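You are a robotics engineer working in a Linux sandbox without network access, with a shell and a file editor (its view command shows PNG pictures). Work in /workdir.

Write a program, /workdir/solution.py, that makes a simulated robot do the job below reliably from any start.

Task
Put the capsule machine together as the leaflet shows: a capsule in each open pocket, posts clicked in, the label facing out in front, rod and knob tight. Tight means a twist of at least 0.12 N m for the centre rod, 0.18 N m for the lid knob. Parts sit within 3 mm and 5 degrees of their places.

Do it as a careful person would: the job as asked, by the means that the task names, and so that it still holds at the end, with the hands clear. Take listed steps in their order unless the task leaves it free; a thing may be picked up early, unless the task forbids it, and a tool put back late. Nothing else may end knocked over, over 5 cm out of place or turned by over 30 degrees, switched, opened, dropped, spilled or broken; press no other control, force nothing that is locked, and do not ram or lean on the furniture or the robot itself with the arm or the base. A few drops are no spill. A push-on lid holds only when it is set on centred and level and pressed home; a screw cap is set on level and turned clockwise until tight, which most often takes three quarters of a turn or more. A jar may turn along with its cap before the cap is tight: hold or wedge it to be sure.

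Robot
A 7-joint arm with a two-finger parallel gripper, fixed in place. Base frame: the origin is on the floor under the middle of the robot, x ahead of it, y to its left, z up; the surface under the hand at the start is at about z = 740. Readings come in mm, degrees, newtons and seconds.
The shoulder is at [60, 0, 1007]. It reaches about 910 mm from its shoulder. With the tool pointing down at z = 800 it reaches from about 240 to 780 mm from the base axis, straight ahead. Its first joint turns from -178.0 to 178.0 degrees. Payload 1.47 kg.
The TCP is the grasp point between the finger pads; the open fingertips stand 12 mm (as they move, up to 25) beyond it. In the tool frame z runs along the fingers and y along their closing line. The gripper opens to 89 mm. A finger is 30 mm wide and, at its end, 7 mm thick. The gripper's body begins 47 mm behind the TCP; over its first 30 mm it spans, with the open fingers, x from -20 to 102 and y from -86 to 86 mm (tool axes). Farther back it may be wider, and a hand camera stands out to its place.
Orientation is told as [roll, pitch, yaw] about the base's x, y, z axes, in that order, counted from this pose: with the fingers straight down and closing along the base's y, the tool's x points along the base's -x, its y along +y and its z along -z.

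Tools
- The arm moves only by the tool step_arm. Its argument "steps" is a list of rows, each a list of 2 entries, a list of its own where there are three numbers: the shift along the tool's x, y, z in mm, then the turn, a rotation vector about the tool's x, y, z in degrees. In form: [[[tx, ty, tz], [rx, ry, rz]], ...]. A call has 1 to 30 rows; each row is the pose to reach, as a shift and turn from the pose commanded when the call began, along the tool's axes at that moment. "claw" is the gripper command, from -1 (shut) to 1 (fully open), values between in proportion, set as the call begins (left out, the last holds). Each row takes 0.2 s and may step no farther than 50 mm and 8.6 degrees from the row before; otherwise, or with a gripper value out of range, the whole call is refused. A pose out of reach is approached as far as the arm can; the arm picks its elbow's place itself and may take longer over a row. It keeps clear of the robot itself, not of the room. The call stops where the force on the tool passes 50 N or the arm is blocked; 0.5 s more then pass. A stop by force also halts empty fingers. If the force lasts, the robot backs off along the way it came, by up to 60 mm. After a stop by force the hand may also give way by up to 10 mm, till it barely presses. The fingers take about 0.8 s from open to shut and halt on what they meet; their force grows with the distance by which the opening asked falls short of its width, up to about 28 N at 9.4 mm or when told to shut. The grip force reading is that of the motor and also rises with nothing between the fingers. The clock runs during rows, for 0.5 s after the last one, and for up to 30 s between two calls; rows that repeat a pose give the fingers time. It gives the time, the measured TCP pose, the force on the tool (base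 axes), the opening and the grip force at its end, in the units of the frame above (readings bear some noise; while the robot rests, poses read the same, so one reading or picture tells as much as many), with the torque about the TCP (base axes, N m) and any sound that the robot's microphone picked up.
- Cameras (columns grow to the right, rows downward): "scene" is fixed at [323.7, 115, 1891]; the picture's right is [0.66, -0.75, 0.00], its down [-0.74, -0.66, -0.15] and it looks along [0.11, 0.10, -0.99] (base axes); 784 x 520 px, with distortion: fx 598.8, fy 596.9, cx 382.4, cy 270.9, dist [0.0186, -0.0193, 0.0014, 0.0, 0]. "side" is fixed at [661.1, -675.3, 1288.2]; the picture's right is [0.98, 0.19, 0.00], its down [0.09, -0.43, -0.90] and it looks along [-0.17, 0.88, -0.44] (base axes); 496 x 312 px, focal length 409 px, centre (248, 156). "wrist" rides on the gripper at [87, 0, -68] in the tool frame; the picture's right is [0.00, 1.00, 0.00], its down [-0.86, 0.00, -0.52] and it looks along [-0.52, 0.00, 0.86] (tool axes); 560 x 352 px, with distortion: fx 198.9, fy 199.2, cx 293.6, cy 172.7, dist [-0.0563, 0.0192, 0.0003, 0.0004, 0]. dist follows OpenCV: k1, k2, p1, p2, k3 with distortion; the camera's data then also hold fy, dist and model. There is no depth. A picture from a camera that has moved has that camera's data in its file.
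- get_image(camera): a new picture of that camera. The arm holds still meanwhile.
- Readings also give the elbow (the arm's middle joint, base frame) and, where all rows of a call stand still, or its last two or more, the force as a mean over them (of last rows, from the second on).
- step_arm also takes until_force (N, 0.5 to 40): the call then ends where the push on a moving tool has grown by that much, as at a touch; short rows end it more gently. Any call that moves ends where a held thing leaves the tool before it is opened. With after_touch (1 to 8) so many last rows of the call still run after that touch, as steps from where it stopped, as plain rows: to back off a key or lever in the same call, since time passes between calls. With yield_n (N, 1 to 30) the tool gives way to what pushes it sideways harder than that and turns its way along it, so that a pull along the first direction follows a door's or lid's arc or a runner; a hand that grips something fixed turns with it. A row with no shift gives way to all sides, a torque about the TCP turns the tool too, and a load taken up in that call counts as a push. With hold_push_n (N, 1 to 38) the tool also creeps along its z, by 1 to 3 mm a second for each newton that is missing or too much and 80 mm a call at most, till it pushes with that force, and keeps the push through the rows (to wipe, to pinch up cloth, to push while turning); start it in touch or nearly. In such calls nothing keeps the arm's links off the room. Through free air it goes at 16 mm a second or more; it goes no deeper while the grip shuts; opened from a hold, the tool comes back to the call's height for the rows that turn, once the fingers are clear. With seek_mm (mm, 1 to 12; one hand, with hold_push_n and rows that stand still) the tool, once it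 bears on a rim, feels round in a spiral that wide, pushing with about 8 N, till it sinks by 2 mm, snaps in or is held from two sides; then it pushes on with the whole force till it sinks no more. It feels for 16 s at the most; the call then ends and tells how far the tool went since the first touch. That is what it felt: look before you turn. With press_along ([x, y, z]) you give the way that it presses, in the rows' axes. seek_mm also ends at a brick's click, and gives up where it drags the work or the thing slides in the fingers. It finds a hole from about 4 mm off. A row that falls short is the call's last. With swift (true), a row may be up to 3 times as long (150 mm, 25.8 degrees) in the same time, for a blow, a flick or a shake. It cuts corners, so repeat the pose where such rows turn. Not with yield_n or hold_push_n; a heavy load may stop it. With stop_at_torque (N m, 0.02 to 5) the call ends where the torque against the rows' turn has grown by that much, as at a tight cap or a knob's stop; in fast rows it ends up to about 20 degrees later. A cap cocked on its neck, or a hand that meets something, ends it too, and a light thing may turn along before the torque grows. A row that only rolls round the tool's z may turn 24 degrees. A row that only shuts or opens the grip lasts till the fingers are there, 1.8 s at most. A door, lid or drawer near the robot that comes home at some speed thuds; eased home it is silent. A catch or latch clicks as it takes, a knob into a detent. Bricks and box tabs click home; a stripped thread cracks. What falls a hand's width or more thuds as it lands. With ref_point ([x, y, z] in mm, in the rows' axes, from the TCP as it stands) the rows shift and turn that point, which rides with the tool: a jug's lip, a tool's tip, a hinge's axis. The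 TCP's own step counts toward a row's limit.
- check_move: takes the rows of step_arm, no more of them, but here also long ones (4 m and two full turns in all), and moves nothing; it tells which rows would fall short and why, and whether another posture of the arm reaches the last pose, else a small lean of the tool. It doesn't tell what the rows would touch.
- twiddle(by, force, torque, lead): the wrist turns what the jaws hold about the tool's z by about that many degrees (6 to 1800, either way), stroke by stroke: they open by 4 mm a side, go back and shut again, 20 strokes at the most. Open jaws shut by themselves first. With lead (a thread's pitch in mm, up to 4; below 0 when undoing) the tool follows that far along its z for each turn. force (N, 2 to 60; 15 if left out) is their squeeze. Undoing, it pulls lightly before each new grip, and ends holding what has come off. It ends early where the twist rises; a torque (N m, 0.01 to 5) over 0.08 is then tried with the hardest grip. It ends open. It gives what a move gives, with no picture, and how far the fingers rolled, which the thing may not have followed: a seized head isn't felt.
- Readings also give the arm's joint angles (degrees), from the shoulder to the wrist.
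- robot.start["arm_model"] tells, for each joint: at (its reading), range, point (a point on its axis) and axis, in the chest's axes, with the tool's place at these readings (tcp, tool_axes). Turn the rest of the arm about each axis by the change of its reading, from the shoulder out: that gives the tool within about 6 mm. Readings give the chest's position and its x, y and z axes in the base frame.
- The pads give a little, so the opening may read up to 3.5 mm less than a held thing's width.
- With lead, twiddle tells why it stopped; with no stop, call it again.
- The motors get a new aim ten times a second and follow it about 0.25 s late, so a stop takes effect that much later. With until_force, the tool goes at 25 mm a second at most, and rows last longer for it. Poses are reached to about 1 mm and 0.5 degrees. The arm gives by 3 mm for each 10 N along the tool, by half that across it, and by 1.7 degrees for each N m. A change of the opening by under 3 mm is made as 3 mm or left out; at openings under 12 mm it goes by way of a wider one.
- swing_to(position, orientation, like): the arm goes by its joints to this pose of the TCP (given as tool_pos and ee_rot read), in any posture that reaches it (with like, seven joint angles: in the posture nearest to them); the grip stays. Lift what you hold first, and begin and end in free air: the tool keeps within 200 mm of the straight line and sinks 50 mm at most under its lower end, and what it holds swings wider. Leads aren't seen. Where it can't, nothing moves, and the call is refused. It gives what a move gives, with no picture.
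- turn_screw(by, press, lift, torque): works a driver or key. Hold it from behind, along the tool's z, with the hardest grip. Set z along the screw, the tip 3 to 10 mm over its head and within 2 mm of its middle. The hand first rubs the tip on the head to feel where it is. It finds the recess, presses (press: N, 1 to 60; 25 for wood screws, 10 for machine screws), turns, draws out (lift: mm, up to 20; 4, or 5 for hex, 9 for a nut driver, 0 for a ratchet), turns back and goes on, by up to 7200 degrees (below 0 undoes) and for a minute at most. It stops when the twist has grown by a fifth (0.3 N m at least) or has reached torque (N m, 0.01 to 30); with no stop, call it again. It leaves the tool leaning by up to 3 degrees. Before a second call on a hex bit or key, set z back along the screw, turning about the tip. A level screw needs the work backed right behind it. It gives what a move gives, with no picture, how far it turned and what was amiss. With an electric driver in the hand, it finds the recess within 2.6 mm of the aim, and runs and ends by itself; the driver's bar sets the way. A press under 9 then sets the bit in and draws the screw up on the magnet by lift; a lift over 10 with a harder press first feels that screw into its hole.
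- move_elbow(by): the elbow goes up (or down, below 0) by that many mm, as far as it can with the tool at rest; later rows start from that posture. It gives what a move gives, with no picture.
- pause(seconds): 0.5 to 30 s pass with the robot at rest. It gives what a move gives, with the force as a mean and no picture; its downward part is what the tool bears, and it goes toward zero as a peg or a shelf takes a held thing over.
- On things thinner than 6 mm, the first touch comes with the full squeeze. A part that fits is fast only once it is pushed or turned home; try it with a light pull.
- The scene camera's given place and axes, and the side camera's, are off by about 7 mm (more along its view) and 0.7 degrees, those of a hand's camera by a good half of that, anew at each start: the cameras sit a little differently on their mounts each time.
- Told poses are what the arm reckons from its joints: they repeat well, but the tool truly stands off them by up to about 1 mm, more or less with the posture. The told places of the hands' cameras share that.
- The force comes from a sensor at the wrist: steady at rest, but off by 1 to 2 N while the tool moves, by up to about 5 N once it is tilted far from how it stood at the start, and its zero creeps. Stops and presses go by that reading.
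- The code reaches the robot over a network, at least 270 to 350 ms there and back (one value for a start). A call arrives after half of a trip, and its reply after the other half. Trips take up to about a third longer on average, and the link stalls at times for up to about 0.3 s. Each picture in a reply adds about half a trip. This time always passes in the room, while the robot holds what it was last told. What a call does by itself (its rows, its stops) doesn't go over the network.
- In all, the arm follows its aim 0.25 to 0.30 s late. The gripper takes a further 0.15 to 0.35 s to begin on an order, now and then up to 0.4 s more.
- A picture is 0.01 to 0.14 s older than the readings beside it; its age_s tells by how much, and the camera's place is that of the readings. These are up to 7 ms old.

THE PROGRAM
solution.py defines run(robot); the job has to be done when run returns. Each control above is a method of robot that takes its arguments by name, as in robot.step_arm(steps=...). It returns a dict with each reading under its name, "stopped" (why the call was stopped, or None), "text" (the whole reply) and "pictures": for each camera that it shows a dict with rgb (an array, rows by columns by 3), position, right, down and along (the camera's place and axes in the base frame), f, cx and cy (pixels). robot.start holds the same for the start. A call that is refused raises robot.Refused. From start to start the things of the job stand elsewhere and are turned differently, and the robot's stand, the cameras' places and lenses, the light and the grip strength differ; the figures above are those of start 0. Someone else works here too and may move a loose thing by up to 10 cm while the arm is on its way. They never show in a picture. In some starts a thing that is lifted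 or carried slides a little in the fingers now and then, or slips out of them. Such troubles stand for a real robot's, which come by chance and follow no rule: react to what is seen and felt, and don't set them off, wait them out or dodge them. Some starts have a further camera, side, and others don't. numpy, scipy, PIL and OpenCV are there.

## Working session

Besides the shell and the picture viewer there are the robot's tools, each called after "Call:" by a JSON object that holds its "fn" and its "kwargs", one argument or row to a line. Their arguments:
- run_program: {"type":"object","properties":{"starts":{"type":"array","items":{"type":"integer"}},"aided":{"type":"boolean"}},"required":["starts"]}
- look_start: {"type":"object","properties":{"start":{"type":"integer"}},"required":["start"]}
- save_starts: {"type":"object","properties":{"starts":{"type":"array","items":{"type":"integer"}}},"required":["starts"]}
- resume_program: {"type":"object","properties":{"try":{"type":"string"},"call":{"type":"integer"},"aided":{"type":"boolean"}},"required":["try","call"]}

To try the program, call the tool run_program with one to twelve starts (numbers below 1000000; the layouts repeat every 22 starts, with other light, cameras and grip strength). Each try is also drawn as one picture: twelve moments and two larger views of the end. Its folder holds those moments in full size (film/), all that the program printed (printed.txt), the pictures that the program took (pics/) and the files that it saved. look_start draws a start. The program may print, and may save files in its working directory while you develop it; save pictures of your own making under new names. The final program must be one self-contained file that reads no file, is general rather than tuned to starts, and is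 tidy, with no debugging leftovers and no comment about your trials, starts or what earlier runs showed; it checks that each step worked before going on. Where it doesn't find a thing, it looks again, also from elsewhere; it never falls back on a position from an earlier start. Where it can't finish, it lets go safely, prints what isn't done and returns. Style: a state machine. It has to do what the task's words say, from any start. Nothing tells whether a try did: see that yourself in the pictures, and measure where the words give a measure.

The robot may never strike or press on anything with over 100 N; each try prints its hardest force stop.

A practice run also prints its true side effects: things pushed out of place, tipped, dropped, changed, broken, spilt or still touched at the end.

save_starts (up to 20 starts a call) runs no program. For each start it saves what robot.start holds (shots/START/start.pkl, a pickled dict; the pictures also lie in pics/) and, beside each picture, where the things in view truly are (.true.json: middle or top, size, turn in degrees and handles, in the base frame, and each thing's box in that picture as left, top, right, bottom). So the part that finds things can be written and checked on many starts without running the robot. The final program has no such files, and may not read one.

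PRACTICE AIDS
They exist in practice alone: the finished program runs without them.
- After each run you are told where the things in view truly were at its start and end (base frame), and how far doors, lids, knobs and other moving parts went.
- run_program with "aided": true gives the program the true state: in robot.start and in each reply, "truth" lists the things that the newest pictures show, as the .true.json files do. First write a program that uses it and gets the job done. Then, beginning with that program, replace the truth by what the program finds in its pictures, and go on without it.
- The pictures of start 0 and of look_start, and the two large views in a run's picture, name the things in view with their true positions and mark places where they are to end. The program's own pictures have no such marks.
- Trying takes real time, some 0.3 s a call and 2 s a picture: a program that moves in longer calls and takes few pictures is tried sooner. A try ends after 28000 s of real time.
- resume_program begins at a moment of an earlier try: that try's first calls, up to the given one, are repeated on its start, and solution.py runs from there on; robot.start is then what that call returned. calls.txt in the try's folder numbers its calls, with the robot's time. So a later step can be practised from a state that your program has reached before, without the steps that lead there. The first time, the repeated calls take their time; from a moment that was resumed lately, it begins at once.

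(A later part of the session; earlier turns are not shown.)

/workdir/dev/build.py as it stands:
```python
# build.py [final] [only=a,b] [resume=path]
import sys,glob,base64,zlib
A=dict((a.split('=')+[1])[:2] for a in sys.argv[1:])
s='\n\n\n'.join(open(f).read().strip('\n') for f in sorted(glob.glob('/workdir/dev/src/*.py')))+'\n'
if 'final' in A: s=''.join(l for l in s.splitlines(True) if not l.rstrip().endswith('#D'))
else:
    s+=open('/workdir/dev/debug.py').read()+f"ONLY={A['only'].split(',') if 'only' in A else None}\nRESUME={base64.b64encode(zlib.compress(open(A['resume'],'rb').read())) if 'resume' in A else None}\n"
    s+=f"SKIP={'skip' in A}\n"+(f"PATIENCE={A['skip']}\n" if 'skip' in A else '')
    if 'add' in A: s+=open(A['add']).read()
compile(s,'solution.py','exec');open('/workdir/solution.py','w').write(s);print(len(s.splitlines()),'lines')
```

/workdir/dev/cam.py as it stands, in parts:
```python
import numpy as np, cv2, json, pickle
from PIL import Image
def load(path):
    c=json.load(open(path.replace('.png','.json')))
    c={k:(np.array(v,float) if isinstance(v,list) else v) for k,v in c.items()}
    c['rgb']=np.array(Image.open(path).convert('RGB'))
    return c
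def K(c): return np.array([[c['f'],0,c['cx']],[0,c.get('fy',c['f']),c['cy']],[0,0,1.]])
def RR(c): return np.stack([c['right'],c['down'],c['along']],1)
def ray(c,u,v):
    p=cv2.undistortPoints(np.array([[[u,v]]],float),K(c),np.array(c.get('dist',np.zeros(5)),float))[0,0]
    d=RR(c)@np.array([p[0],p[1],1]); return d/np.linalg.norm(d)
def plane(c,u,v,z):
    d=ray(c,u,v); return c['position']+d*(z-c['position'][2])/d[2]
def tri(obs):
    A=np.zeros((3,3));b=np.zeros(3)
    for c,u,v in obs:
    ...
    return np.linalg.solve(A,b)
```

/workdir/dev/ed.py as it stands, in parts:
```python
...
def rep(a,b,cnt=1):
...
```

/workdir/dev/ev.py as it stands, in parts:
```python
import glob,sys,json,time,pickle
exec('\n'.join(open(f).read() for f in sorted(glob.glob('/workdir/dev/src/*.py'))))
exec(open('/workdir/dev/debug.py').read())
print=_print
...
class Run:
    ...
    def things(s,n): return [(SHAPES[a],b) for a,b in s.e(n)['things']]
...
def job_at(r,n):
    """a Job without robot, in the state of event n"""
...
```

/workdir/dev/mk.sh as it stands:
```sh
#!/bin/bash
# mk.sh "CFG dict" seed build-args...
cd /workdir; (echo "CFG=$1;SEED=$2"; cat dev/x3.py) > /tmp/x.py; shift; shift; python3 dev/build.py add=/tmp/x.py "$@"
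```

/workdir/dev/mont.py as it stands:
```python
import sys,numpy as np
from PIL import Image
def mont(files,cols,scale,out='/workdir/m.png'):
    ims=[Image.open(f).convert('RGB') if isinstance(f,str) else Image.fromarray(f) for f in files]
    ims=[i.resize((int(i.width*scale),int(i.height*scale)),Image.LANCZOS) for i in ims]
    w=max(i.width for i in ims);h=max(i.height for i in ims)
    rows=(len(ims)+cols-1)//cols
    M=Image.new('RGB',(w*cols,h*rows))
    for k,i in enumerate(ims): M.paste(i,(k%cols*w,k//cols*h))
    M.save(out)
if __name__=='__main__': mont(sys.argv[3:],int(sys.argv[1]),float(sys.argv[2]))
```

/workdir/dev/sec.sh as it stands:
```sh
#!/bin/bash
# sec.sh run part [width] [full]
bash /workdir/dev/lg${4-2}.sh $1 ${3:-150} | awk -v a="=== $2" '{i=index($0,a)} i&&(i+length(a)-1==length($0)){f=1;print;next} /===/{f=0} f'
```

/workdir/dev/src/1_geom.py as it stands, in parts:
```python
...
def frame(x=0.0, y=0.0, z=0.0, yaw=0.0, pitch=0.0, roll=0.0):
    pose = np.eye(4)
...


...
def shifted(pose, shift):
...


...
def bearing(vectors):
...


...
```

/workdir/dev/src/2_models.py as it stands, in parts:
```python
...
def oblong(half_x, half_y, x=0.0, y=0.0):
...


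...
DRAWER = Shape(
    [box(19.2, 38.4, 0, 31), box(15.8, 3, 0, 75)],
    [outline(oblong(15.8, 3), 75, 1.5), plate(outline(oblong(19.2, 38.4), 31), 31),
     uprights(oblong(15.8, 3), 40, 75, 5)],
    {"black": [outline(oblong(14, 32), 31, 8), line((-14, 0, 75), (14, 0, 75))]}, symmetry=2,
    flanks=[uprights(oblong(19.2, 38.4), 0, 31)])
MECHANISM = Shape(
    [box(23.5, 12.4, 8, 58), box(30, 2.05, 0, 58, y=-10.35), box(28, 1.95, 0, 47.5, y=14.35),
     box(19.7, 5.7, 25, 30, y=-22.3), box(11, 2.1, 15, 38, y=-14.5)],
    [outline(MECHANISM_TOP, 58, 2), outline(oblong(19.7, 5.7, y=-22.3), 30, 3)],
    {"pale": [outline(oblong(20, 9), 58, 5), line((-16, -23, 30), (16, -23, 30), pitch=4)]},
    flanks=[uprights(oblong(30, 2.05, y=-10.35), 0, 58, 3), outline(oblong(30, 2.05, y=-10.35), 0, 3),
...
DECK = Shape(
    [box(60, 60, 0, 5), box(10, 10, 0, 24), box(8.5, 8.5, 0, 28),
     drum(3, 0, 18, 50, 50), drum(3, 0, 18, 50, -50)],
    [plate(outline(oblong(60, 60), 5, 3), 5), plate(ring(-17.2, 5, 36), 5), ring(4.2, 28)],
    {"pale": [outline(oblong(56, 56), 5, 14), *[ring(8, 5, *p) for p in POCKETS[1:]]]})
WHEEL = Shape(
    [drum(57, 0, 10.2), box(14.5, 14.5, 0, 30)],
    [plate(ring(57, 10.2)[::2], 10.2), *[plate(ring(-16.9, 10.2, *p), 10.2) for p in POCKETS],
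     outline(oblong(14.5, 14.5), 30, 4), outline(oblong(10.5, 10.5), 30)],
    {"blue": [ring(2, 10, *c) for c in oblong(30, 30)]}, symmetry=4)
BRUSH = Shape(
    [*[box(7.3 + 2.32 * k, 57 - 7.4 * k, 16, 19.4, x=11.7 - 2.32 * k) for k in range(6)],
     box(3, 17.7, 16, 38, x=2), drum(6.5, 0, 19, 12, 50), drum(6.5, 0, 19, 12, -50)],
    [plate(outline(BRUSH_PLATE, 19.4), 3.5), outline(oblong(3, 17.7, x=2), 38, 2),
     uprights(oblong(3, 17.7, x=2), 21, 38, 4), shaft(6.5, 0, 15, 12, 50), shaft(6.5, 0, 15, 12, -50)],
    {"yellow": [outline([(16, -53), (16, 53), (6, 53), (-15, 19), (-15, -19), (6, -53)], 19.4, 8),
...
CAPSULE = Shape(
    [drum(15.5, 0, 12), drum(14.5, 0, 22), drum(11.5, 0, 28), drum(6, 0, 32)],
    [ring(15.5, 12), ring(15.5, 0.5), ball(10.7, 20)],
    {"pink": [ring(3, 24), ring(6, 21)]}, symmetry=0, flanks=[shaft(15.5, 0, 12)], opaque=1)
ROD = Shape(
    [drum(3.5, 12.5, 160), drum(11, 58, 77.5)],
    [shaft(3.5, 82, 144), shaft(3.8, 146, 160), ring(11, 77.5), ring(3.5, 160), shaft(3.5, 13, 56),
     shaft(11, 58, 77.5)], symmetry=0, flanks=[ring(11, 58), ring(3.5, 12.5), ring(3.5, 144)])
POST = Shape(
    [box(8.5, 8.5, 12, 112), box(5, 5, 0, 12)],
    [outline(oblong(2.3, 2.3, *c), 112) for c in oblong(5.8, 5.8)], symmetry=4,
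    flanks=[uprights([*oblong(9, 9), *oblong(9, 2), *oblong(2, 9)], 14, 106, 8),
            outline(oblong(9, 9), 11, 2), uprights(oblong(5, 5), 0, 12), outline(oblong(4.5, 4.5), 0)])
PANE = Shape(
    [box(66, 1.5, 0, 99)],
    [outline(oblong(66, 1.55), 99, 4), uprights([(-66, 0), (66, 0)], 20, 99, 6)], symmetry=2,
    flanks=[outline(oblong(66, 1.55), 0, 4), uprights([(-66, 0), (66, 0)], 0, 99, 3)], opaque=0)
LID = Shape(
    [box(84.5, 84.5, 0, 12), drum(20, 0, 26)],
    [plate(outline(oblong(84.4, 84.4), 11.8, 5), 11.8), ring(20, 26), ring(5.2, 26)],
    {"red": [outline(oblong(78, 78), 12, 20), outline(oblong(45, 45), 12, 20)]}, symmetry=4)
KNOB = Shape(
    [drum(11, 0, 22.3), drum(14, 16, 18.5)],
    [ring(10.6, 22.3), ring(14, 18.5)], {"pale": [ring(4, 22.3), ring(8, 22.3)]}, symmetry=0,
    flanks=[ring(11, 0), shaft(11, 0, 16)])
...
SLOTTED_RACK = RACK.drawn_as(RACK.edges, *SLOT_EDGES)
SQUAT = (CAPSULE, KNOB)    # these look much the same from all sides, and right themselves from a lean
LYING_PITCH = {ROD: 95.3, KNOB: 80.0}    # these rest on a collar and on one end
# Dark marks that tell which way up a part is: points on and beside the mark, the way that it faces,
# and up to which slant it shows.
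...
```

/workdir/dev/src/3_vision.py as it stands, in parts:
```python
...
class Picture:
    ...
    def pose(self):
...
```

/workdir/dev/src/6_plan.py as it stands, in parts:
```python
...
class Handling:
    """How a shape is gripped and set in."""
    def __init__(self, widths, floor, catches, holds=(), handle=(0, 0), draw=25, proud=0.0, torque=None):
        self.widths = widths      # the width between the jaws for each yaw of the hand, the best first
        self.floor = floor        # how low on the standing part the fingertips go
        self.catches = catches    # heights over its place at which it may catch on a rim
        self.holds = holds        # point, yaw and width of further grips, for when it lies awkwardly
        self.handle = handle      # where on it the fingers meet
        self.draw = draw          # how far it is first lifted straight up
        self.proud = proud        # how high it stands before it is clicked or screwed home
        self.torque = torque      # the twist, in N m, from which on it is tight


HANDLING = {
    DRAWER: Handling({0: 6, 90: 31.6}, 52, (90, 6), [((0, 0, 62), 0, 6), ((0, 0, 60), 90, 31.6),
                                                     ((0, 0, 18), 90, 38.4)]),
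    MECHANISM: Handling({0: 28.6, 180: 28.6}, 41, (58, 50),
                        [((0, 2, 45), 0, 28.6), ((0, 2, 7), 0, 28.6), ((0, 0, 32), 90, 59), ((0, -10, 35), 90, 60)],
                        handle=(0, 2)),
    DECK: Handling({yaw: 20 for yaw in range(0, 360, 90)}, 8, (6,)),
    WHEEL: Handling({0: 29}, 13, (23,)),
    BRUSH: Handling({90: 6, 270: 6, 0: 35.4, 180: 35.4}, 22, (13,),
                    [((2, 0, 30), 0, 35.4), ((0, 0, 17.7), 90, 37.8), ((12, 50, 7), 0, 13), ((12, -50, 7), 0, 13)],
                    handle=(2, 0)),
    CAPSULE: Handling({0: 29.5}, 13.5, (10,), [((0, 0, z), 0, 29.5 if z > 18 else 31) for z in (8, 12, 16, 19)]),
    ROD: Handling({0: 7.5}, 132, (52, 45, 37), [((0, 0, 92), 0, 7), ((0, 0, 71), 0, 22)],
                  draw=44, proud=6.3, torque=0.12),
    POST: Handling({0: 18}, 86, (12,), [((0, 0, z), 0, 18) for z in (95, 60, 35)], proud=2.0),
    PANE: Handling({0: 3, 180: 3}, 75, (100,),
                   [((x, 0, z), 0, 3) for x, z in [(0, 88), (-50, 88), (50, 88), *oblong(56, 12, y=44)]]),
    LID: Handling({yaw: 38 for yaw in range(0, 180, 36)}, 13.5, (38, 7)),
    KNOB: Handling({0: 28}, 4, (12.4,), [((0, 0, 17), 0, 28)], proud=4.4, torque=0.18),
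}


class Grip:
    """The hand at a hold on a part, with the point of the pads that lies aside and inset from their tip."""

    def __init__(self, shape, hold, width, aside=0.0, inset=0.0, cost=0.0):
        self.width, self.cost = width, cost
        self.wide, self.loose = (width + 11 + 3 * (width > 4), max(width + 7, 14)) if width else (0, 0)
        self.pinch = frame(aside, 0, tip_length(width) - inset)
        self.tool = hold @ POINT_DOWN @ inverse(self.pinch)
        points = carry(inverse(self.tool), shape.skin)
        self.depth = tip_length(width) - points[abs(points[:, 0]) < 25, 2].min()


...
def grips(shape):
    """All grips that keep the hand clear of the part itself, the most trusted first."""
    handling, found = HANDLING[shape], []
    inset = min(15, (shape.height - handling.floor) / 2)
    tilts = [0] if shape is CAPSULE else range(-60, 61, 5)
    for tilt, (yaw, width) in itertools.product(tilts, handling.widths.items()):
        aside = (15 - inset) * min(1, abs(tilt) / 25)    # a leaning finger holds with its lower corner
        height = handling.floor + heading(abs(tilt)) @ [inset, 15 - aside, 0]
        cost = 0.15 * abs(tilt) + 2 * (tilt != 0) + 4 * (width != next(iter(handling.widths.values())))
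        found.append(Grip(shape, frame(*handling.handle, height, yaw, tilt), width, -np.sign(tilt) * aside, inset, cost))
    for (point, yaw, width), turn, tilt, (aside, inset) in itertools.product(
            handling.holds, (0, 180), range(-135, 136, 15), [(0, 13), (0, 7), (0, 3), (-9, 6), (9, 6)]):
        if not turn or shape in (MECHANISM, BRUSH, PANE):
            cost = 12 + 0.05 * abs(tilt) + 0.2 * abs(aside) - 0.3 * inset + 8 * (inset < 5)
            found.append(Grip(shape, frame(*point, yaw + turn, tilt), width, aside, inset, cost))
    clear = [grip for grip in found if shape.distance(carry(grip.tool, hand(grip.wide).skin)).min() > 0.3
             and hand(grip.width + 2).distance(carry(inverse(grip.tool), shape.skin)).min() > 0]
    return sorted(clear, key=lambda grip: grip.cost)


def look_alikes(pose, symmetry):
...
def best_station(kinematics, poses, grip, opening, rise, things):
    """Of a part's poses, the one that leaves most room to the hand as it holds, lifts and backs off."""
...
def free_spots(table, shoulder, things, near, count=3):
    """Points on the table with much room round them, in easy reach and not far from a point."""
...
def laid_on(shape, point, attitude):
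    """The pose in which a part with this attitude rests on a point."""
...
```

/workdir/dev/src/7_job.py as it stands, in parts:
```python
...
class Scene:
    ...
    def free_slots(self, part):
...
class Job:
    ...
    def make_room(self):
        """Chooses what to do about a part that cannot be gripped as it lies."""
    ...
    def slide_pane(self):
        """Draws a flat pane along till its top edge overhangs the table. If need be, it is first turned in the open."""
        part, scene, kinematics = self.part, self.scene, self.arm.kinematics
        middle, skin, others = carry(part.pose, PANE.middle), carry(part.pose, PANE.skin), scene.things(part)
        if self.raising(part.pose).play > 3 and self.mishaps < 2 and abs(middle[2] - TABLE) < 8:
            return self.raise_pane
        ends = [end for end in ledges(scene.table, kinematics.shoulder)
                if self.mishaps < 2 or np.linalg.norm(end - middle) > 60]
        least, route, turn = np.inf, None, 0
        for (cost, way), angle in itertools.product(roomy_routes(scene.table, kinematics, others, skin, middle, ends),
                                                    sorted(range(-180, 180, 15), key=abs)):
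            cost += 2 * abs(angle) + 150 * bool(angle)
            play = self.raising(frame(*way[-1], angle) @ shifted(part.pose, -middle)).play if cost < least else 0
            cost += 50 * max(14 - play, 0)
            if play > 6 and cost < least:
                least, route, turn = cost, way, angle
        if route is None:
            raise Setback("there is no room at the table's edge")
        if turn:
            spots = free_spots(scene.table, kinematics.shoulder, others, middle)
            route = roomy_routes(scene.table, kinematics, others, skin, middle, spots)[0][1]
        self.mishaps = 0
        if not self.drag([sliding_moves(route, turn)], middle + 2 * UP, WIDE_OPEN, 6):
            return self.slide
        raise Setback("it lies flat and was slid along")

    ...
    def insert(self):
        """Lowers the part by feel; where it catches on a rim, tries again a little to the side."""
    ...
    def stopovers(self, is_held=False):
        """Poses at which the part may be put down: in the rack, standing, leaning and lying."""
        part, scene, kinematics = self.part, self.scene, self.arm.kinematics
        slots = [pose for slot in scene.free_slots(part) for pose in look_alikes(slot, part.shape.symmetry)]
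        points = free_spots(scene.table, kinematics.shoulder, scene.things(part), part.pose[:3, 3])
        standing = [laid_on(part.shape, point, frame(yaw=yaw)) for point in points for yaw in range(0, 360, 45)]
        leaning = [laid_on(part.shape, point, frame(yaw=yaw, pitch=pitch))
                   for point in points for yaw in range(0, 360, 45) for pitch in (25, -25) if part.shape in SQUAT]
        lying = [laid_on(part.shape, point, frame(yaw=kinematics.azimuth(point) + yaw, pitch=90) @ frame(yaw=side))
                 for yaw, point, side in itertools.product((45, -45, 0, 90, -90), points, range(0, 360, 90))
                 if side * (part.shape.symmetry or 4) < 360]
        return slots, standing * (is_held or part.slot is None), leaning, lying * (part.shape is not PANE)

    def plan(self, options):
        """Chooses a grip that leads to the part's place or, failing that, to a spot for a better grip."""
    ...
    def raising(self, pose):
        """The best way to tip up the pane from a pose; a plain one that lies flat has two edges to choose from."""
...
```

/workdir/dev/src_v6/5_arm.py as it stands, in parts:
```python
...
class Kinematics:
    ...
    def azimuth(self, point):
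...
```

```bash
cd /workdir && cat > /tmp/e1.py <<'E'
import sys,re;sys.path.insert(0,'/workdir/dev')
from ed import *
f='/workdir/dev/src/6_plan.py';s=open(f).read()
a=s.index('HANDLING = {');b=s.index('class Grip:')
s=s[:a]+'''HANDLING = {
    DRAWER: Handling({0: 6, 90: 31.6}, 52, (90, 6),
                     [(frame(z=62), 6), (frame(z=60, yaw=90), 31.6), (frame(z=18, yaw=90), 38.4)]),
    MECHANISM: Handling({0: 28.6, 180: 28.6}, 41, (58, 50),
                        [(frame(0, 2, 45), 28.6), (frame(0, 2, 7), 28.6), (frame(0, 0, 32, 90), 59),
                         (frame(0, -10, 35, 90), 60)], handle=(0, 2)),
    DECK: Handling({yaw: 20 for yaw in range(0, 360, 90)}, 8, (6,),
                   [(frame(yaw=yaw) @ frame(0, -50, 2.5, roll=90), 5) for yaw in range(0, 360, 90)]),
    WHEEL: Handling({0: 29}, 13, (23,), [(frame(0, -48, 5.1, roll=90), 10.2)]),
    BRUSH: Handling({90: 6, 270: 6, 0: 35.4, 180: 35.4}, 22, (13,),
                    [(frame(2, 0, 30), 35.4), (frame(0, 0, 17.7, 90), 37.8), (frame(12, 50, 7), 13),
                     (frame(12, -50, 7), 13)], handle=(2, 0)),
    CAPSULE: Handling({0: 29.5}, 13.5, (10,), [(frame(z=z), 29.5 if z > 18 else 31) for z in (8, 12, 16, 19)]),
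    ROD: Handling({0: 7.5}, 132, (52, 45, 37), [(frame(z=92), 7), (frame(z=71), 22)],
                  draw=44, proud=6.3, torque=0.12),
    POST: Handling({0: 18}, 86, (12,), [(frame(z=z), 18) for z in (95, 60, 35)], proud=2.0),
    PANE: Handling({0: 3, 180: 3}, 75, (100,),
                   [(frame(x, 0, z), 3) for x, z in [(0, 88), (-50, 88), (50, 88), *oblong(56, 12, y=44)]]),
    LID: Handling({yaw: 38 for yaw in range(0, 180, 36)}, 13.5, (38, 7)),
    KNOB: Handling({0: 28}, 4, (12.4,), [(frame(z=17), 28)], proud=4.4, torque=0.18),
}


'''+s[b:];open(f,'w').write(s)
rep('# point, yaw and width of further grips','# pose and width of further grips')
rep('for (point, yaw, width), turn, tilt,','for (hold, width), turn, tilt,')
rep('shape in (MECHANISM, BRUSH, PANE):','shape in (MECHANISM, DECK, WHEEL, BRUSH, PANE):')
rep('frame(*point, yaw + turn, tilt), width','hold @ frame(yaw=turn, pitch=tilt), width')
rep('''SQUAT = (CAPSULE, KNOB)    # these look much the same from all sides, and right themselves from a lean
''','''SQUAT = (CAPSULE, KNOB)    # these look much the same from all sides
SAFE_LEAN = {CAPSULE: 25, KNOB: 25, DECK: 35, WHEEL: 35}    # from which these right themselves
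''')
rep('''        leaning = [laid_on(part.shape, point, frame(yaw=yaw, pitch=pitch))
                   for point in points for yaw in range(0, 360, 45) for pitch in (25, -25) if part.shape in SQUAT]
        lying = [laid_on(part.shape, point, frame(yaw=kinematics.azimuth(point) + yaw, pitch=90) @ frame(yaw=side))
                 for yaw, point, side in itertools.product((45, -45, 0, 90, -90), points, range(0, 360, 90))
                 if side * (part.shape.symmetry or 4) < 360]
        return slots, standing * (is_held or part.slot is None), leaning, lying * (part.shape is not PANE)
''','''        leaning = [laid_on(shape, point, frame(yaw=yaw, pitch=SAFE_LEAN[shape]) @ frame(yaw=side))
                   for point, yaw, side in itertools.product(points, range(0, 360, 45), range(0, 360, 90))
                   if shape in SAFE_LEAN]
        lying = [laid_on(shape, point, frame(yaw=kinematics.azimuth(point) + yaw, pitch=90) @ frame(yaw=side))
                 for yaw, point, side in itertools.product((45, -45, 0, 90, -90), points, range(0, 360, 90))
                 if side * (shape.symmetry or 4) < 360 and shape not in (DECK, WHEEL, PANE, LID)]
        return slots, standing * (is_held or part.slot is None), leaning, lying
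''')
rep('''        part, scene, kinematics = self.part, self.scene, self.arm.kinematics
        slots = [pose for slot in scene.free_slots(part) for pose in look_alikes(slot, part.shape.symmetry)]
''','''        part, shape, scene, kinematics = self.part, self.part.shape, self.scene, self.arm.kinematics
        slots = [pose for slot in scene.free_slots(part) for pose in look_alikes(slot, shape.symmetry)]
''')
rep('standing = [laid_on(part.shape, point','standing = [laid_on(shape, point')
E
python3 /tmp/e1.py; cat > /tmp/t.py <<'E'
import sys;sys.path.insert(0,'/workdir/dev')
from ev import *
r=Run('032_start112');j=job_at(r,108);p=j.part
t=time.time();print(len(grips(DECK)),len(grips(WHEEL)),len(grips(KNOB)),time.time()-t)
P=frame(540.3,411.3,769.4,42.5,-24.1,180)
for y in range(0,360,45):
    p.pose=frame(*P[:3,3],y)@shifted(P,-P[:3,3]);t=time.time()
    print(y,round(bearing(p.pose[:3,2])),j.plan(grips(DECK)),round(time.time()-t))
r=Run('032_start124');j=job_at(r,459);p=j.part;p.pose=frame(452.2,115.7,759.7,-7.3,0,-21.2)
x=j.raising(p.pose);print(x.play,x.grip.depth,j.make_room().__name__);p.pose=x.pane;print(j.plan([x.grip]))
E
python3 /tmp/t.py
```

```text
444 135 120 0.6212253570556641
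0 42 False 2
45 87 False 2
90 132 False 2
135 177 False 2
plan grip [70.3 -3.9 2.5 / -90.0 0.0 -75.0] pinch [ 9. 19.] [75.9 524.7 774.4 / 0.0 -35.0 -135.0]
180 -138 True 2
225 -93 False 1
270 -48 False 2
315 -3 False 2
35.0 24.000000000000004 raise_pane
plan grip [-0.0 0.0 99.5 / 0.0 -0.0 0.0] pinch [ 0. 13.] 
True
```

```bash
cd /workdir && cat > /tmp/t.py <<'E'
import sys;sys.path.insert(0,'/workdir/dev')
from ev import *
import ev;ev.log=lambda *a:0
r=Run('032_start112');j=job_at(r,108);p=j.part;K=j.arm.kinematics;O=j.scene.things(p)
P=frame(540.3,411.3,769.4,42.5,-24.1,180)
print([(q.name,q.pose[:2,3].round()) for q in j.scene.everything if q.pose is not None and q.slot is None])
for pt in [P[:3,3],*free_spots(j.scene.table,K.shoulder,O,P[:3,3])]:
  L=[]
  for y in range(0,360,30):
    p.pose=frame(*pt[:2],P[2,3],y+K.azimuth(pt)-42)@shifted(P,-P[:3,3])
    n=sum(best_station(K,[p.pose],g,g.wide,25,O)[1] is not None for g in grips(DECK))
    L.append(f'{y}:{n}{"+" if n and j.plan(grips(DECK)) else ""}')
  print(pt.round(),*L)
E
python3 /tmp/t.py
```

```text
[('machine body', array([576., 210.])), ('leaflet', array([761., 342.])), ('rack', array([264., 447.])), ('brush stand', array([722., 133.])), ('coin drawer', array([549., 188.])), ('coin mechanism', array([574., 132.])), ('deck plate', array([540., 412.])), ('capsule wheel', array([328., 242.])), ('brush plate', array([737., 287.])), ('capsule 1', array([679., -13.])), ('capsule 2', array([627., -70.])), ('capsule 3', array([ 799., -120.])), ('lid', array([830.,  32.])), ('lid knob', array([617.,  -3.]))]
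[540. 411. 769.] 0:0 30:0 60:0 90:0 120:0 150:0 180:0 210:0 240:0 270:0 300:0 330:0
[501. 425. 740.] 0:0 30:0 60:0 90:0 120:0 150:0 180:5+ 210:2+ 240:0 270:0 300:0 330:0
[ 76. 525. 740.] 0:0 30:0 60:0 90:2+ 120:0 150:2+ 180:4+ 210:0 240:0 270:0 300:0 330:0
[426. 350. 740.] 0:0 30:0 60:0 90:0 120:0 150:0 180:0 210:12+ 240:4+ 270:0 300:0 330:0
```

```bash
cd /workdir && bash dev/sec.sh 032_start119 "coin mechanism" 130 | grep -v "machine q\|placed q" | head -24; cat dev/x3.py
```

```text
32@68 === coin mechanism
32@68 plan grip [0 2 65.8 / 0 0 0] pinch [ . 16.] 
36@74 close q .92 change [.1 .5 0 / 0 0 -.3] at [413.5 -323.8 740 / 0 0 123.7]
40@83 FORCED transit
40@83 grip w 28.9 F [0, .7, .5] miss [-.1  .1  . ]
41@84 lifted F [0, -.2, -2]
43@90 DROP up 152 side 79
44@91   ! step_arm heard: thud
coin mechanism: it slipped out of the fingers
61@121 search .53 .85 [426.7 -280.4 756.3 / -90 0 -178.1]
67@147 confirm .84 [428.5 -338 756.3 / -90 0 2]
67@147 plan grip [0 -16.5 38.8 / 0 60 -90] pinch [. 8.] [361.2 -648.9 740 / 0 0 135]
71@160 close q .80 change [-.1 0 .4 / 0 -.1 0] at [428.4 -337.6 756.3 / -90 0 2.1]
71@160 plan grip [0 -16.5 38.8 / 0 60 -90] pinch [. 8.] [361.2 -648.9 740 / 0 0 135]
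77@177 grip w 59.8 F [-1.1, -1.1, .5] miss [-.5  .1 -.1]
78@178 lifted F [-1, -1.7, -1.9]
80@187   ! step_arm heard: thud, thud | the held thing left the tool
coin mechanism: it slipped out of the fingers
96@218 search .42 .30 .38 [290 -1.6 740 / 0 0 -91.1]
105@260 confirm .09 [266.8 4.2 798 / -180 0 -105.1]
coin mechanism: what looked like it is something else
117@284 search .43 .23 .31 [279.8 60.1 740 / 0 0 -144]
124@326 confirm .13 [275.9 69 740 / 0 0 -140.3]
coin mechanism: what looked like it is something else
# dev harness: lets go of parts on purpose, to practise the recoveries.  CFG: name fragment -> (chance, modes)
_lift=Job.lift;_follow=Arm.follow;HS=dict(budget=None,done={},rng=None)
def lift(s):
    if HS['rng'] is None: HS['rng']=np.random.default_rng(int(np.asarray(SPY.start['pictures']['scene']['rgb']).sum())+SEED)
    rng=HS['rng'];HS['budget']=None;c=[v for k,v in CFG.items() if k in s.part.name]
    if c and not HS['done'].get(s.part.name):
        HS['done'][s.part.name]=1
        if rng.random()<c[0][0]:
            mode=rng.choice(c[0][1]);log('FORCED '+mode)
            if mode=='flat':
                _lift(s);a=s.arm;sp=free_spots(s.scene.table,a.kinematics.shoulder,s.scene.things(s.part),s.part.pose[:3,3])
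                for k in range(200):
                    pose=laid_on(s.part.shape,sp[rng.integers(3)]+3*UP,frame(yaw=rng.uniform(0,360),roll=rng.choice([-25,25])))
                    if best_station(a.kinematics,[pose],s.grip,60,40,s.scene.things(s.part))[1] is not None: break
                a.travel(pose@inverse(s.held),s.scene.things(s.part),carry(s.held,s.part.shape.skin))
                a.set_jaws(60);a.move(a.aim@frame(z=-60));a.set_jaws(0)
            HS['budget']=[mode,rng.uniform(s.grip.depth+3,150) if mode=='rise' else rng.uniform(.1,.75)*np.linalg.norm((s.goal()-s.part.pose)[:2,3]),s.arm.aim]
    return _lift(s)
def follow(a,poses,opening=None,**o):
    b=HS['budget']
    if b and a.gripped and opening is None:
        for i,p in enumerate(poses):
            d=(p-b[2])[:3,3];h=np.linalg.norm(d[:2])
            if (d[2]>b[1] or h>15) if b[0]=='rise' else h>b[1]:
                HS['budget']=None;_follow(a,poses[:i+1]);log(f'DROP up {d[2]:.0f} side {h:.0f}');a.set_jaws(max(a.opening+8,14));a.set_jaws(0);return _follow(a,poses[i:],opening,**o)
    return _follow(a,poses,opening,**o)
Job.lift=lift;Arm.follow=follow
```

```bash
cd /workdir && python3 dev/build.py final && python3 dev/names.py; awk 'length>120' solution.py | wc -l; bash dev/mk.sh "{'knob':(1,['rise','transit','transit']),'rod':(.7,['rise','transit','transit']),'mech':(.6,['rise','transit']),'pane':(.3,['rise','rise','transit']),'post':(.1,['rise','transit']),'capsule ':(.1,['transit']),'':(.3,['rise','transit'])}" 7 skip=10
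```

```text
2416 lines
unused globals ['run']
long lines [(1301, 121), (1479, 122), (1698, 122), (2302, 122)]
4
2553 lines
```

Call:
{"fn": "run_program", "kwargs": {
  "starts": [130,131,132,133,134,135,136,137,138,139,140,141],
  "aided": true
}}

```text
start 130: the program ran to its end; ended at 2243 s after 848 calls; force stops 0; side effects: none; picture: runs/033_start130/film.png
truly, at the start (base frame, mm): machine body middle [550.0, -192.0, 790.0], turned -94.0 degrees; coin drawer middle [430.0, -402.0, 777.0], turned 1.0 degrees; coin mechanism middle [320.0, -286.0, 769.0], turned 129.0 degrees; deck plate middle [580.0, -2.0, 754.0], turned -104.0 degrees; capsule wheel middle [371.0, -59.0, 755.0], turned 165.0 degrees; brush plate middle [533.0, -324.0, 758.0], turned 83.0 degrees; toy capsule middle [330.0, -529.0, 756.0], turned 39.0 degrees; toy capsule middle [316.0, -591.0, 756.0], turned -113.0 degrees; toy capsule middle [510.0, -495.0, 756.0], turned -85.0 degrees; plain pane middle [560.0, 236.0, 797.0], turned 0.0 degrees; plain pane middle [561.0, 198.0, 797.0], turned 0.0 degrees; plain pane middle [561.0, 160.0, 797.0], turned 0.0 degrees; front pane middle [561.0, 122.0, 797.0], turned 0.0 degrees; machine lid middle [703.0, -537.0, 753.0], turned -45.0 degrees; corner post middle [440.0, 230.0, 806.0], turned -90.0 degrees; corner post middle [441.0, 175.0, 806.0], turned -90.0 degrees
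truly, at the end (base frame, mm): machine body middle [550.0, -192.0, 790.0], turned -94.0 degrees; coin drawer middle [543.0, -160.0, 788.0], turned -93.0 degrees; coin mechanism middle [476.0, -158.0, 811.0], turned -93.0 degrees; deck plate middle [552.0, -193.0, 848.0], turned -93.0 degrees; capsule wheel middle [552.0, -192.0, 854.0], turned 87.0 degrees; brush plate middle [550.0, -230.0, 858.0], turned -93.0 degrees; toy capsule middle [588.0, -195.0, 855.0], turned 126.0 degrees; toy capsule middle [554.0, -157.0, 855.0], turned 66.0 degrees; toy capsule middle [517.0, -191.0, 855.0], turned -73.0 degrees; plain pane middle [557.0, -122.0, 889.0], turned 176.0 degrees; plain pane middle [623.0, -197.0, 890.0], turned -94.0 degrees; plain pane middle [548.0, -264.0, 889.0], turned -4.0 degrees; front pane middle [482.0, -188.0, 889.0], turned -94.0 degrees; machine lid middle [553.0, -193.0, 946.0], turned -94.0 degrees; corner post middle [619.0, -268.0, 884.0], turned -93.0 degrees; corner post middle [477.0, -259.0, 884.0], turned -94.0 degrees
coin drawer: the fingers shut to 0.0 mm instead of 6 mm
capsule wheel: it slipped out of the fingers
capsule 2: it slipped out of the fingers
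capsule 2: it was put down for a new grip
capsule 2: it was put down for a new grip
centre rod: tight at 0.19 N m
plain pane 3: it slipped out of the fingers
plain pane 3: it lies flat and was slid along
plain pane 3: it lies flat and was slid along
lid: it slipped out of the fingers
lid knob: it slipped out of the fingers
lid knob: tight at 0.33 N m
The capsule machine is assembled.
END calls 848 clock 2242 cpu 302

start 131: the program ran to its end; ended at 3515 s after 1563 calls; force stops 0; side effects: none; picture: runs/033_start131/film.png
truly, at the start (base frame, mm): machine body middle [543.0, -178.0, 790.0], turned -77.0 degrees; coin drawer middle [342.0, -259.0, 777.0], turned 79.0 degrees; coin mechanism middle [319.0, -132.0, 769.0], turned -108.0 degrees; deck plate middle [544.0, 14.0, 754.0], turned 22.0 degrees; capsule wheel middle [316.0, 13.0, 755.0], turned -69.0 degrees; brush plate middle [538.0, -338.0, 767.0], turned -76.0 degrees; toy capsule middle [356.0, -401.0, 756.0], turned -66.0 degrees; toy capsule middle [308.0, -556.0, 756.0], turned -109.0 degrees; toy capsule middle [401.0, -521.0, 756.0], turned -39.0 degrees; plain pane middle [556.0, 248.0, 797.0], turned -3.0 degrees; plain pane middle [554.0, 210.0, 797.0], turned -3.0 degrees; plain pane middle [552.0, 172.0, 797.0], turned -3.0 degrees; front pane middle [550.0, 134.0, 797.0], turned -3.0 degrees; machine lid middle [662.0, -524.0, 753.0], turned -137.0 degrees; corner post middle [436.0, 249.0, 806.0], turned -93.0 degrees; corner post middle [433.0, 194.0, 806.0], turned -93.0 degrees
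truly, at the end (base frame, mm): machine body middle [543.0, -178.0, 790.0], turned -77.0 degrees; coin drawer middle [529.0, -148.0, 788.0], turned 103.0 degrees; coin mechanism middle [463.0, -165.0, 811.0], turned -77.0 degrees; deck plate middle [546.0, -177.0, 848.0], turned -77.0 degrees; capsule wheel middle [546.0, -177.0, 854.0], turned -77.0 degrees; brush plate middle [554.0, -215.0, 858.0], turned -77.0 degrees; toy capsule middle [538.0, -142.0, 855.0], turned -83.0 degrees; toy capsule middle [512.0, -185.0, 855.0], turned 129.0 degrees; toy capsule middle [582.0, -170.0, 855.0], turned 147.0 degrees; plain pane middle [531.0, -107.0, 889.0], turned -167.0 degrees; plain pane middle [615.0, -161.0, 889.0], turned -77.0 degrees; plain pane middle [553.0, 170.0, 797.0], turned -3.0 degrees; front pane middle [551.0, 141.0, 797.0], turned -3.0 degrees; machine lid middle [546.0, -177.0, 946.0], turned -77.0 degrees; corner post middle [631.0, -230.0, 884.0], turned -77.0 degrees; corner post middle [493.0, -262.0, 884.0], turned -77.0 degrees
coin drawer: it slipped out of the fingers
deck plate: it slipped out of the fingers
capsule 1: it slipped out of the fingers
centre rod: it slipped out of the fingers
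centre rod: what looked like it is something else
centre rod: tight at 0.17 N m
post 1: it slipped out of the fingers
post 1: it does not show in its place
post 1: it does not click in
post 4: it slipped out of the fingers
post 4: it does not go in
post 4: it does not go in
post 4: it was put down for a new grip
post 4: it does not show in its place
front pane: the fingers ran into something
front pane: the fingers ran into something
front pane: the fingers ran into something
front pane: the fingers ran into something
front pane: the fingers ran into something
front pane: the fingers ran into something
front pane: the fingers ran into something
front pane: the fingers ran into something
front pane: the fingers ran into something
front pane: the fingers ran into something
front pane: the fingers ran into something
plain pane 1: the fingers ran into something
plain pane 1: the fingers ran into something
plain pane 1: the fingers ran into something
plain pane 1: the fingers ran into something
plain pane 1: the fingers ran into something
plain pane 1: the fingers ran into something
plain pane 1: the fingers ran into something
plain pane 1: the fingers ran into something
plain pane 1: the fingers ran into something
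plain pane 1: the fingers ran into something
plain pane 1: the fingers ran into something
plain pane 3: it slipped out of the fingers
plain pane 3: it lies flat and was slid along
plain pane 3: it lies flat and was slid along
plain pane 3: it lies flat and was slid along
lid knob: it slipped out of the fingers
lid knob: tight at 0.33 N m
The capsule machine is assembled.
END calls 1563 clock 3515 cpu 414

start 132: the program ran to its end; ended at 897 s after 286 calls; force stops 0; side effects: none; picture: runs/033_start132/film.png
truly, at the start (base frame, mm): machine body middle [489.0, 265.0, 790.0], turned -46.0 degrees; coin drawer middle [418.0, 113.0, 777.0], turned -134.0 degrees; coin mechanism middle [554.0, 130.0, 769.0], turned 107.0 degrees; deck plate middle [431.0, 445.0, 754.0], turned 127.0 degrees; capsule wheel middle [272.0, 309.0, 755.0], turned 154.0 degrees; brush plate middle [670.0, 223.0, 761.0], turned 80.0 degrees; toy capsule middle [510.0, 22.0, 756.0], turned -26.0 degrees; toy capsule middle [765.0, -35.0, 756.0], turned -6.0 degrees; toy capsule middle [615.0, -36.0, 756.0], turned -30.0 degrees; plain pane middle [273.0, 640.0, 797.0], turned 40.0 degrees; plain pane middle [297.0, 611.0, 797.0], turned 40.0 degrees; plain pane middle [322.0, 581.0, 797.0], turned 40.0 degrees; front pane middle [346.0, 552.0, 797.0], turned 40.0 degrees; machine lid middle [862.0, 98.0, 753.0], turned -176.0 degrees; corner post middle [184.0, 559.0, 806.0], turned -50.0 degrees; corner post middle [219.0, 517.0, 806.0], turned -50.0 degrees
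truly, at the end (base frame, mm): machine body middle [489.0, 265.0, 790.0], turned -46.0 degrees; coin drawer middle [508.0, 70.0, 761.0], turned -130.0 degrees; coin mechanism middle [2.0, 570.0, 769.0], turned -43.0 degrees; deck plate middle [431.0, 445.0, 754.0], turned 127.0 degrees; capsule wheel middle [272.0, 309.0, 755.0], turned 154.0 degrees; brush plate middle [670.0, 223.0, 761.0], turned 80.0 degrees; toy capsule middle [510.0, 22.0, 756.0], turned -26.0 degrees; toy capsule middle [765.0, -35.0, 756.0], turned -6.0 degrees; toy capsule middle [615.0, -36.0, 756.0], turned -30.0 degrees; plain pane middle [273.0, 640.0, 797.0], turned 40.0 degrees; plain pane middle [297.0, 611.0, 797.0], turned 40.0 degrees; plain pane middle [322.0, 581.0, 797.0], turned 40.0 degrees; front pane middle [346.0, 552.0, 797.0], turned 40.0 degrees; machine lid middle [862.0, 98.0, 753.0], turned -176.0 degrees; corner post middle [184.0, 559.0, 806.0], turned -50.0 degrees; corner post middle [219.0, 517.0, 806.0], turned -50.0 degrees
coin drawer: it slipped out of the fingers
coin drawer: what looked like it is something else
coin drawer: what looked like it is something else
coin drawer: what looked like it is something else
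coin drawer: what looked like it is something else
coin drawer: what looked like it is something else
coin drawer: what looked like it is something else
coin drawer: what looked like it is something else
coin drawer: what looked like it is something else
coin drawer: what looked like it is something else
coin drawer: what looked like it is something else
coin mechanism: it slipped out of the fingers
coin mechanism: what looked like it is something else
coin mechanism: there is no free way for the arm
coin mechanism: there is no free way for the arm
coin mechanism: there is no free way for the arm
coin mechanism: it was put down for a new grip
coin mechanism: there is no free way for the arm
coin mechanism: there is no free way for the arm
coin mechanism: there is no free way for the arm
coin mechanism: there is no free way for the arm
coin mechanism: there is no free way for the arm
deck plate: there is no free way for the arm
deck plate: there is no free way for the arm
deck plate: there is no free way for the arm
deck plate: there is no free way for the arm
deck plate: there is no free way for the arm
deck plate: there is no free way for the arm
deck plate: there is no free way for the arm
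deck plate: there is no free way for the arm
deck plate: there is no free way for the arm
deck plate: there is no free way for the arm
deck plate: there is no free way for the arm
Not done: deck plate, capsule wheel, brush plate, capsule 1, capsule 2, capsule 3, centre rod, post 1, post 2,
END calls 286 clock 897 cpu 355

start 133: the program ran to its end; ended at 3499 s after 1437 calls; force stops 0; side effects: none; picture: runs/033_start133/film.png
truly, at the start (base frame, mm): machine body middle [513.0, 302.0, 790.0], turned -139.0 degrees; coin drawer middle [407.0, 143.0, 777.0], turned -94.0 degrees; coin mechanism middle [599.0, 41.0, 769.0], turned -41.0 degrees; deck plate middle [398.0, 473.0, 754.0], turned -67.0 degrees; capsule wheel middle [303.0, 275.0, 755.0], turned -43.0 degrees; brush plate middle [666.0, 181.0, 763.0], turned -113.0 degrees; toy capsule middle [568.0, -29.0, 756.0], turned -46.0 degrees; toy capsule middle [693.0, -64.0, 756.0], turned 109.0 degrees; toy capsule middle [644.0, -22.0, 756.0], turned -75.0 degrees; plain pane middle [220.0, 649.0, 797.0], turned 51.0 degrees; plain pane middle [250.0, 625.0, 797.0], turned 51.0 degrees; plain pane middle [279.0, 601.0, 797.0], turned 51.0 degrees; front pane middle [309.0, 577.0, 797.0], turned 51.0 degrees; machine lid middle [839.0, 103.0, 753.0], turned 145.0 degrees; corner post middle [148.0, 553.0, 806.0], turned -39.0 degrees; corner post middle [190.0, 519.0, 806.0], turned -39.0 degrees
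truly, at the end (base frame, mm): machine body middle [513.0, 302.0, 790.0], turned -139.0 degrees; coin drawer middle [530.0, 330.0, 788.0], turned -139.0 degrees; coin mechanism middle [485.0, 378.0, 811.0], turned -139.0 degrees; deck plate middle [515.0, 300.0, 848.0], turned -139.0 degrees; capsule wheel middle [514.0, 299.0, 854.0], turned -49.0 degrees; brush plate middle [487.0, 275.0, 858.0], turned -139.0 degrees; toy capsule middle [541.0, 322.0, 855.0], turned -4.0 degrees; toy capsule middle [538.0, 271.0, 855.0], turned 90.0 degrees; toy capsule middle [490.0, 326.0, 855.0], turned 26.0 degrees; plain pane middle [568.0, 346.0, 889.0], turned 131.0 degrees; plain pane middle [254.0, 622.0, 797.0], turned 51.0 degrees; plain pane middle [276.0, 603.0, 797.0], turned 51.0 degrees; front pane middle [467.0, 354.0, 889.0], turned -139.0 degrees; machine lid middle [515.0, 300.0, 946.0], turned -139.0 degrees; corner post middle [507.0, 200.0, 884.0], turned -138.0 degrees; corner post middle [414.0, 307.0, 884.0], turned -49.0 degrees
coin drawer: it slipped out of the fingers
deck plate: it slipped out of the fingers
brush plate: it slipped out of the fingers
brush plate: it was put down for a new grip
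brush plate: the fingers ran into something
centre rod: tight at 0.21 N m
post 3: it slipped out of the fingers
post 3: it does not show in its place
front pane: it slipped out of the fingers
front pane: it lies flat and was slid along
front pane: it lies flat and was slid along
front pane: it lies flat and was slid along
front pane: it was put down for a new grip
plain pane 1: the fingers ran into something
plain pane 1: the fingers ran into something
plain pane 1: the fingers ran into something
plain pane 1: the fingers ran into something
plain pane 1: the fingers ran into something
plain pane 1: the fingers ran into something
plain pane 1: the fingers ran into something
plain pane 1: the fingers ran into something
plain pane 1: the fingers ran into something
plain pane 1: the fingers ran into something
plain pane 1: the fingers ran into something
plain pane 2: the fingers ran into something
plain pane 2: the fingers ran into something
plain pane 2: the fingers ran into something
plain pane 2: the fingers ran into something
plain pane 2: the fingers ran into something
plain pane 2: the fingers ran into something
plain pane 2: the fingers ran into something
plain pane 2: the fingers ran into something
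plain pane 2: the fingers ran into something
plain pane 2: the fingers ran into something
plain pane 2: the fingers ran into something
plain pane 3: it slipped out of the fingers
plain pane 3: it lies flat and was slid along
plain pane 3: it lies flat and was slid along
plain pane 3: it lies flat and was slid along
lid knob: it slipped out of the fingers
lid knob: tight at 0.30 N m
The capsule machine is assembled.
END calls 1437 clock 3499 cpu 482

start 134: the program ran to its end; ended at 4099 s after 1769 calls; force stops 0; side effects: none; picture: runs/033_start134/film.png
truly, at the start (base frame, mm): machine body middle [577.0, 207.0, 790.0], turned 20.0 degrees; coin drawer middle [444.0, 101.0, 777.0], turned 22.0 degrees; coin mechanism middle [710.0, -182.0, 769.0], turned -154.0 degrees; deck plate middle [500.0, 404.0, 754.0], turned -39.0 degrees; capsule wheel middle [329.0, 242.0, 755.0], turned -46.0 degrees; brush plate middle [732.0, 277.0, 755.0], turned 60.0 degrees; toy capsule middle [678.0, -13.0, 756.0], turned -53.0 degrees; toy capsule middle [797.0, -121.0, 756.0], turned 58.0 degrees; toy capsule middle [626.0, -70.0, 756.0], turned -41.0 degrees; plain pane middle [251.0, 528.0, 797.0], turned 58.0 degrees; plain pane middle [283.0, 508.0, 797.0], turned 58.0 degrees; plain pane middle [316.0, 488.0, 797.0], turned 58.0 degrees; front pane middle [348.0, 468.0, 797.0], turned 58.0 degrees; machine lid middle [829.0, 31.0, 753.0], turned 136.0 degrees; corner post middle [191.0, 423.0, 806.0], turned -32.0 degrees; corner post middle [238.0, 394.0, 806.0], turned -32.0 degrees
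truly, at the end (base frame, mm): machine body middle [577.0, 207.0, 790.0], turned 20.0 degrees; coin drawer middle [550.0, 187.0, 788.0], turned 20.0 degrees; coin mechanism middle [576.0, 125.0, 811.0], turned 20.0 degrees; deck plate middle [576.0, 209.0, 848.0], turned 20.0 degrees; capsule wheel middle [577.0, 208.0, 854.0], turned -70.0 degrees; brush plate middle [717.0, 323.0, 755.0], turned 29.0 degrees; toy capsule middle [564.0, 243.0, 855.0], turned 55.0 degrees; toy capsule middle [542.0, 196.0, 855.0], turned -118.0 degrees; toy capsule middle [589.0, 176.0, 855.0], turned -144.0 degrees; plain pane middle [253.0, 527.0, 797.0], turned 58.0 degrees; plain pane middle [277.0, 511.0, 797.0], turned 58.0 degrees; plain pane middle [643.0, 235.0, 889.0], turned -70.0 degrees; front pane middle [602.0, 143.0, 889.0], turned 20.0 degrees; machine lid middle [577.0, 211.0, 946.0], turned -160.0 degrees; corner post middle [618.0, 301.0, 884.0], turned -70.0 degrees; corner post middle [668.0, 168.0, 884.0], turned -69.0 degrees
deck plate: it slipped out of the fingers
brush plate: it slipped out of the fingers
brush plate: the fingers ran into something
brush plate: the fingers ran into something
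brush plate: the fingers ran into something
brush plate: the fingers ran into something
brush plate: the fingers ran into something
brush plate: the fingers ran into something
brush plate: the fingers ran into something
brush plate: the fingers ran into something
brush plate: the fingers ran into something
brush plate: the fingers ran into something
capsule 3: it slipped out of the fingers
centre rod: it slipped out of the fingers
centre rod: the machine is not where it was
centre rod: it was put down for a new grip
centre rod: tight at 0.19 N m
plain pane 1: it slipped out of the fingers
plain pane 1: it lies flat and was slid along
plain pane 1: it lies flat and was slid along
plain pane 2: it slipped out of the fingers
plain pane 2: the fingers ran into something
plain pane 2: the fingers ran into something
plain pane 2: the fingers ran into something
plain pane 2: the fingers ran into something
plain pane 2: the fingers ran into something
plain pane 2: the fingers ran into something
plain pane 2: the fingers ran into something
plain pane 2: the fingers ran into something
plain pane 2: the fingers ran into something
plain pane 2: the fingers ran into something
plain pane 3: the fingers ran into something
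plain pane 3: the fingers ran into something
plain pane 3: the fingers ran into something
plain pane 3: the fingers ran into something
plain pane 3: the fingers ran into something
plain pane 3: the fingers ran into something
plain pane 3: the fingers ran into something
plain pane 3: the fingers ran into something
plain pane 3: the fingers ran into something
plain pane 3: the fingers ran into something
plain pane 3: the fingers ran into something
lid knob: it slipped out of the fingers
lid knob: it does not go in
lid knob: it does not go in
lid knob: it was put down for a new grip
lid knob: it was slid into the open
lid knob: it was slid into the open
lid knob: it was slid into the open
lid knob: it was slid into the open
lid knob: it was slid into the open
lid knob: it was slid into the open
lid knob: it was slid into the open
The capsule machine is assembled.
END calls 1769 clock 4099 cpu 800

start 135: the program ran to its end; ended at 1744 s after 678 calls; force stops 0; side effects: none; picture: runs/033_start135/film.png
truly, at the start (base frame, mm): machine body middle [493.0, 281.0, 790.0], turned -45.0 degrees; coin drawer middle [596.0, 131.0, 777.0], turned -124.0 degrees; coin mechanism middle [444.0, 112.0, 769.0], turned 21.0 degrees; deck plate middle [332.0, 402.0, 754.0], turned -31.0 degrees; capsule wheel middle [350.0, 192.0, 755.0], turned 53.0 degrees; brush plate middle [712.0, 301.0, 758.0], turned -163.0 degrees; toy capsule middle [602.0, -66.0, 756.0], turned -71.0 degrees; toy capsule middle [784.0, -12.0, 756.0], turned 16.0 degrees; toy capsule middle [690.0, -18.0, 756.0], turned 37.0 degrees; plain pane middle [238.0, 626.0, 797.0], turned 43.0 degrees; plain pane middle [264.0, 598.0, 797.0], turned 43.0 degrees; plain pane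 middle [290.0, 571.0, 797.0], turned 43.0 degrees; front pane middle [316.0, 543.0, 797.0], turned 43.0 degrees; machine lid middle [831.0, 169.0, 753.0], turned -128.0 degrees; corner post middle [154.0, 541.0, 806.0], turned -47.0 degrees; corner post middle [191.0, 501.0, 806.0], turned -47.0 degrees
truly, at the end (base frame, mm): machine body middle [493.0, 281.0, 790.0], turned -45.0 degrees; coin drawer middle [464.0, 298.0, 788.0], turned 135.0 degrees; coin mechanism middle [729.0, -155.0, 769.0], turned -44.0 degrees; deck plate middle [494.0, 283.0, 848.0], turned -45.0 degrees; capsule wheel middle [494.0, 283.0, 854.0], turned 138.0 degrees; brush plate middle [520.0, 256.0, 858.0], turned -45.0 degrees; toy capsule middle [469.0, 254.0, 855.0], turned -44.0 degrees; toy capsule middle [466.0, 308.0, 855.0], turned -85.0 degrees; toy capsule middle [518.0, 311.0, 855.0], turned 105.0 degrees; plain pane middle [238.0, 627.0, 797.0], turned 42.0 degrees; plain pane middle [263.0, 599.0, 797.0], turned 42.0 degrees; plain pane middle [288.0, 571.0, 797.0], turned 42.0 degrees; front pane middle [314.0, 543.0, 797.0], turned 42.0 degrees; machine lid middle [831.0, 169.0, 753.0], turned -128.0 degrees; corner post middle [151.0, 545.0, 806.0], turned -48.0 degrees; corner post middle [188.0, 504.0, 806.0], turned -48.0 degrees
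coin mechanism: it slipped out of the fingers
coin mechanism: it was slid into the open
coin mechanism: it slipped out of the fingers
coin mechanism: it is not where it was seen
coin mechanism: it meets nothing where its seat should be
coin mechanism: it meets nothing where its seat should be
coin mechanism: it meets nothing where its seat should be
coin mechanism: it meets nothing where its seat should be
coin mechanism: it was put down for a new grip
coin mechanism: it meets nothing where its seat should be
coin mechanism: it meets nothing where its seat should be
coin mechanism: it was put down for a new grip
capsule 2: it slipped out of the fingers
centre rod: the rack is not where it was
centre rod: what looked like it is something else
centre rod: what looked like it is something else
centre rod: what looked like it is something else
centre rod: the rack is not where it was
centre rod: the fingers shut to 10.4 mm instead of 7.5 mm
centre rod: it does not go in
centre rod: it does not show in its place
centre rod: it was slid into the open
centre rod: it was put down for a new grip
centre rod: the machine is not where it was
centre rod: it was put down for a new grip
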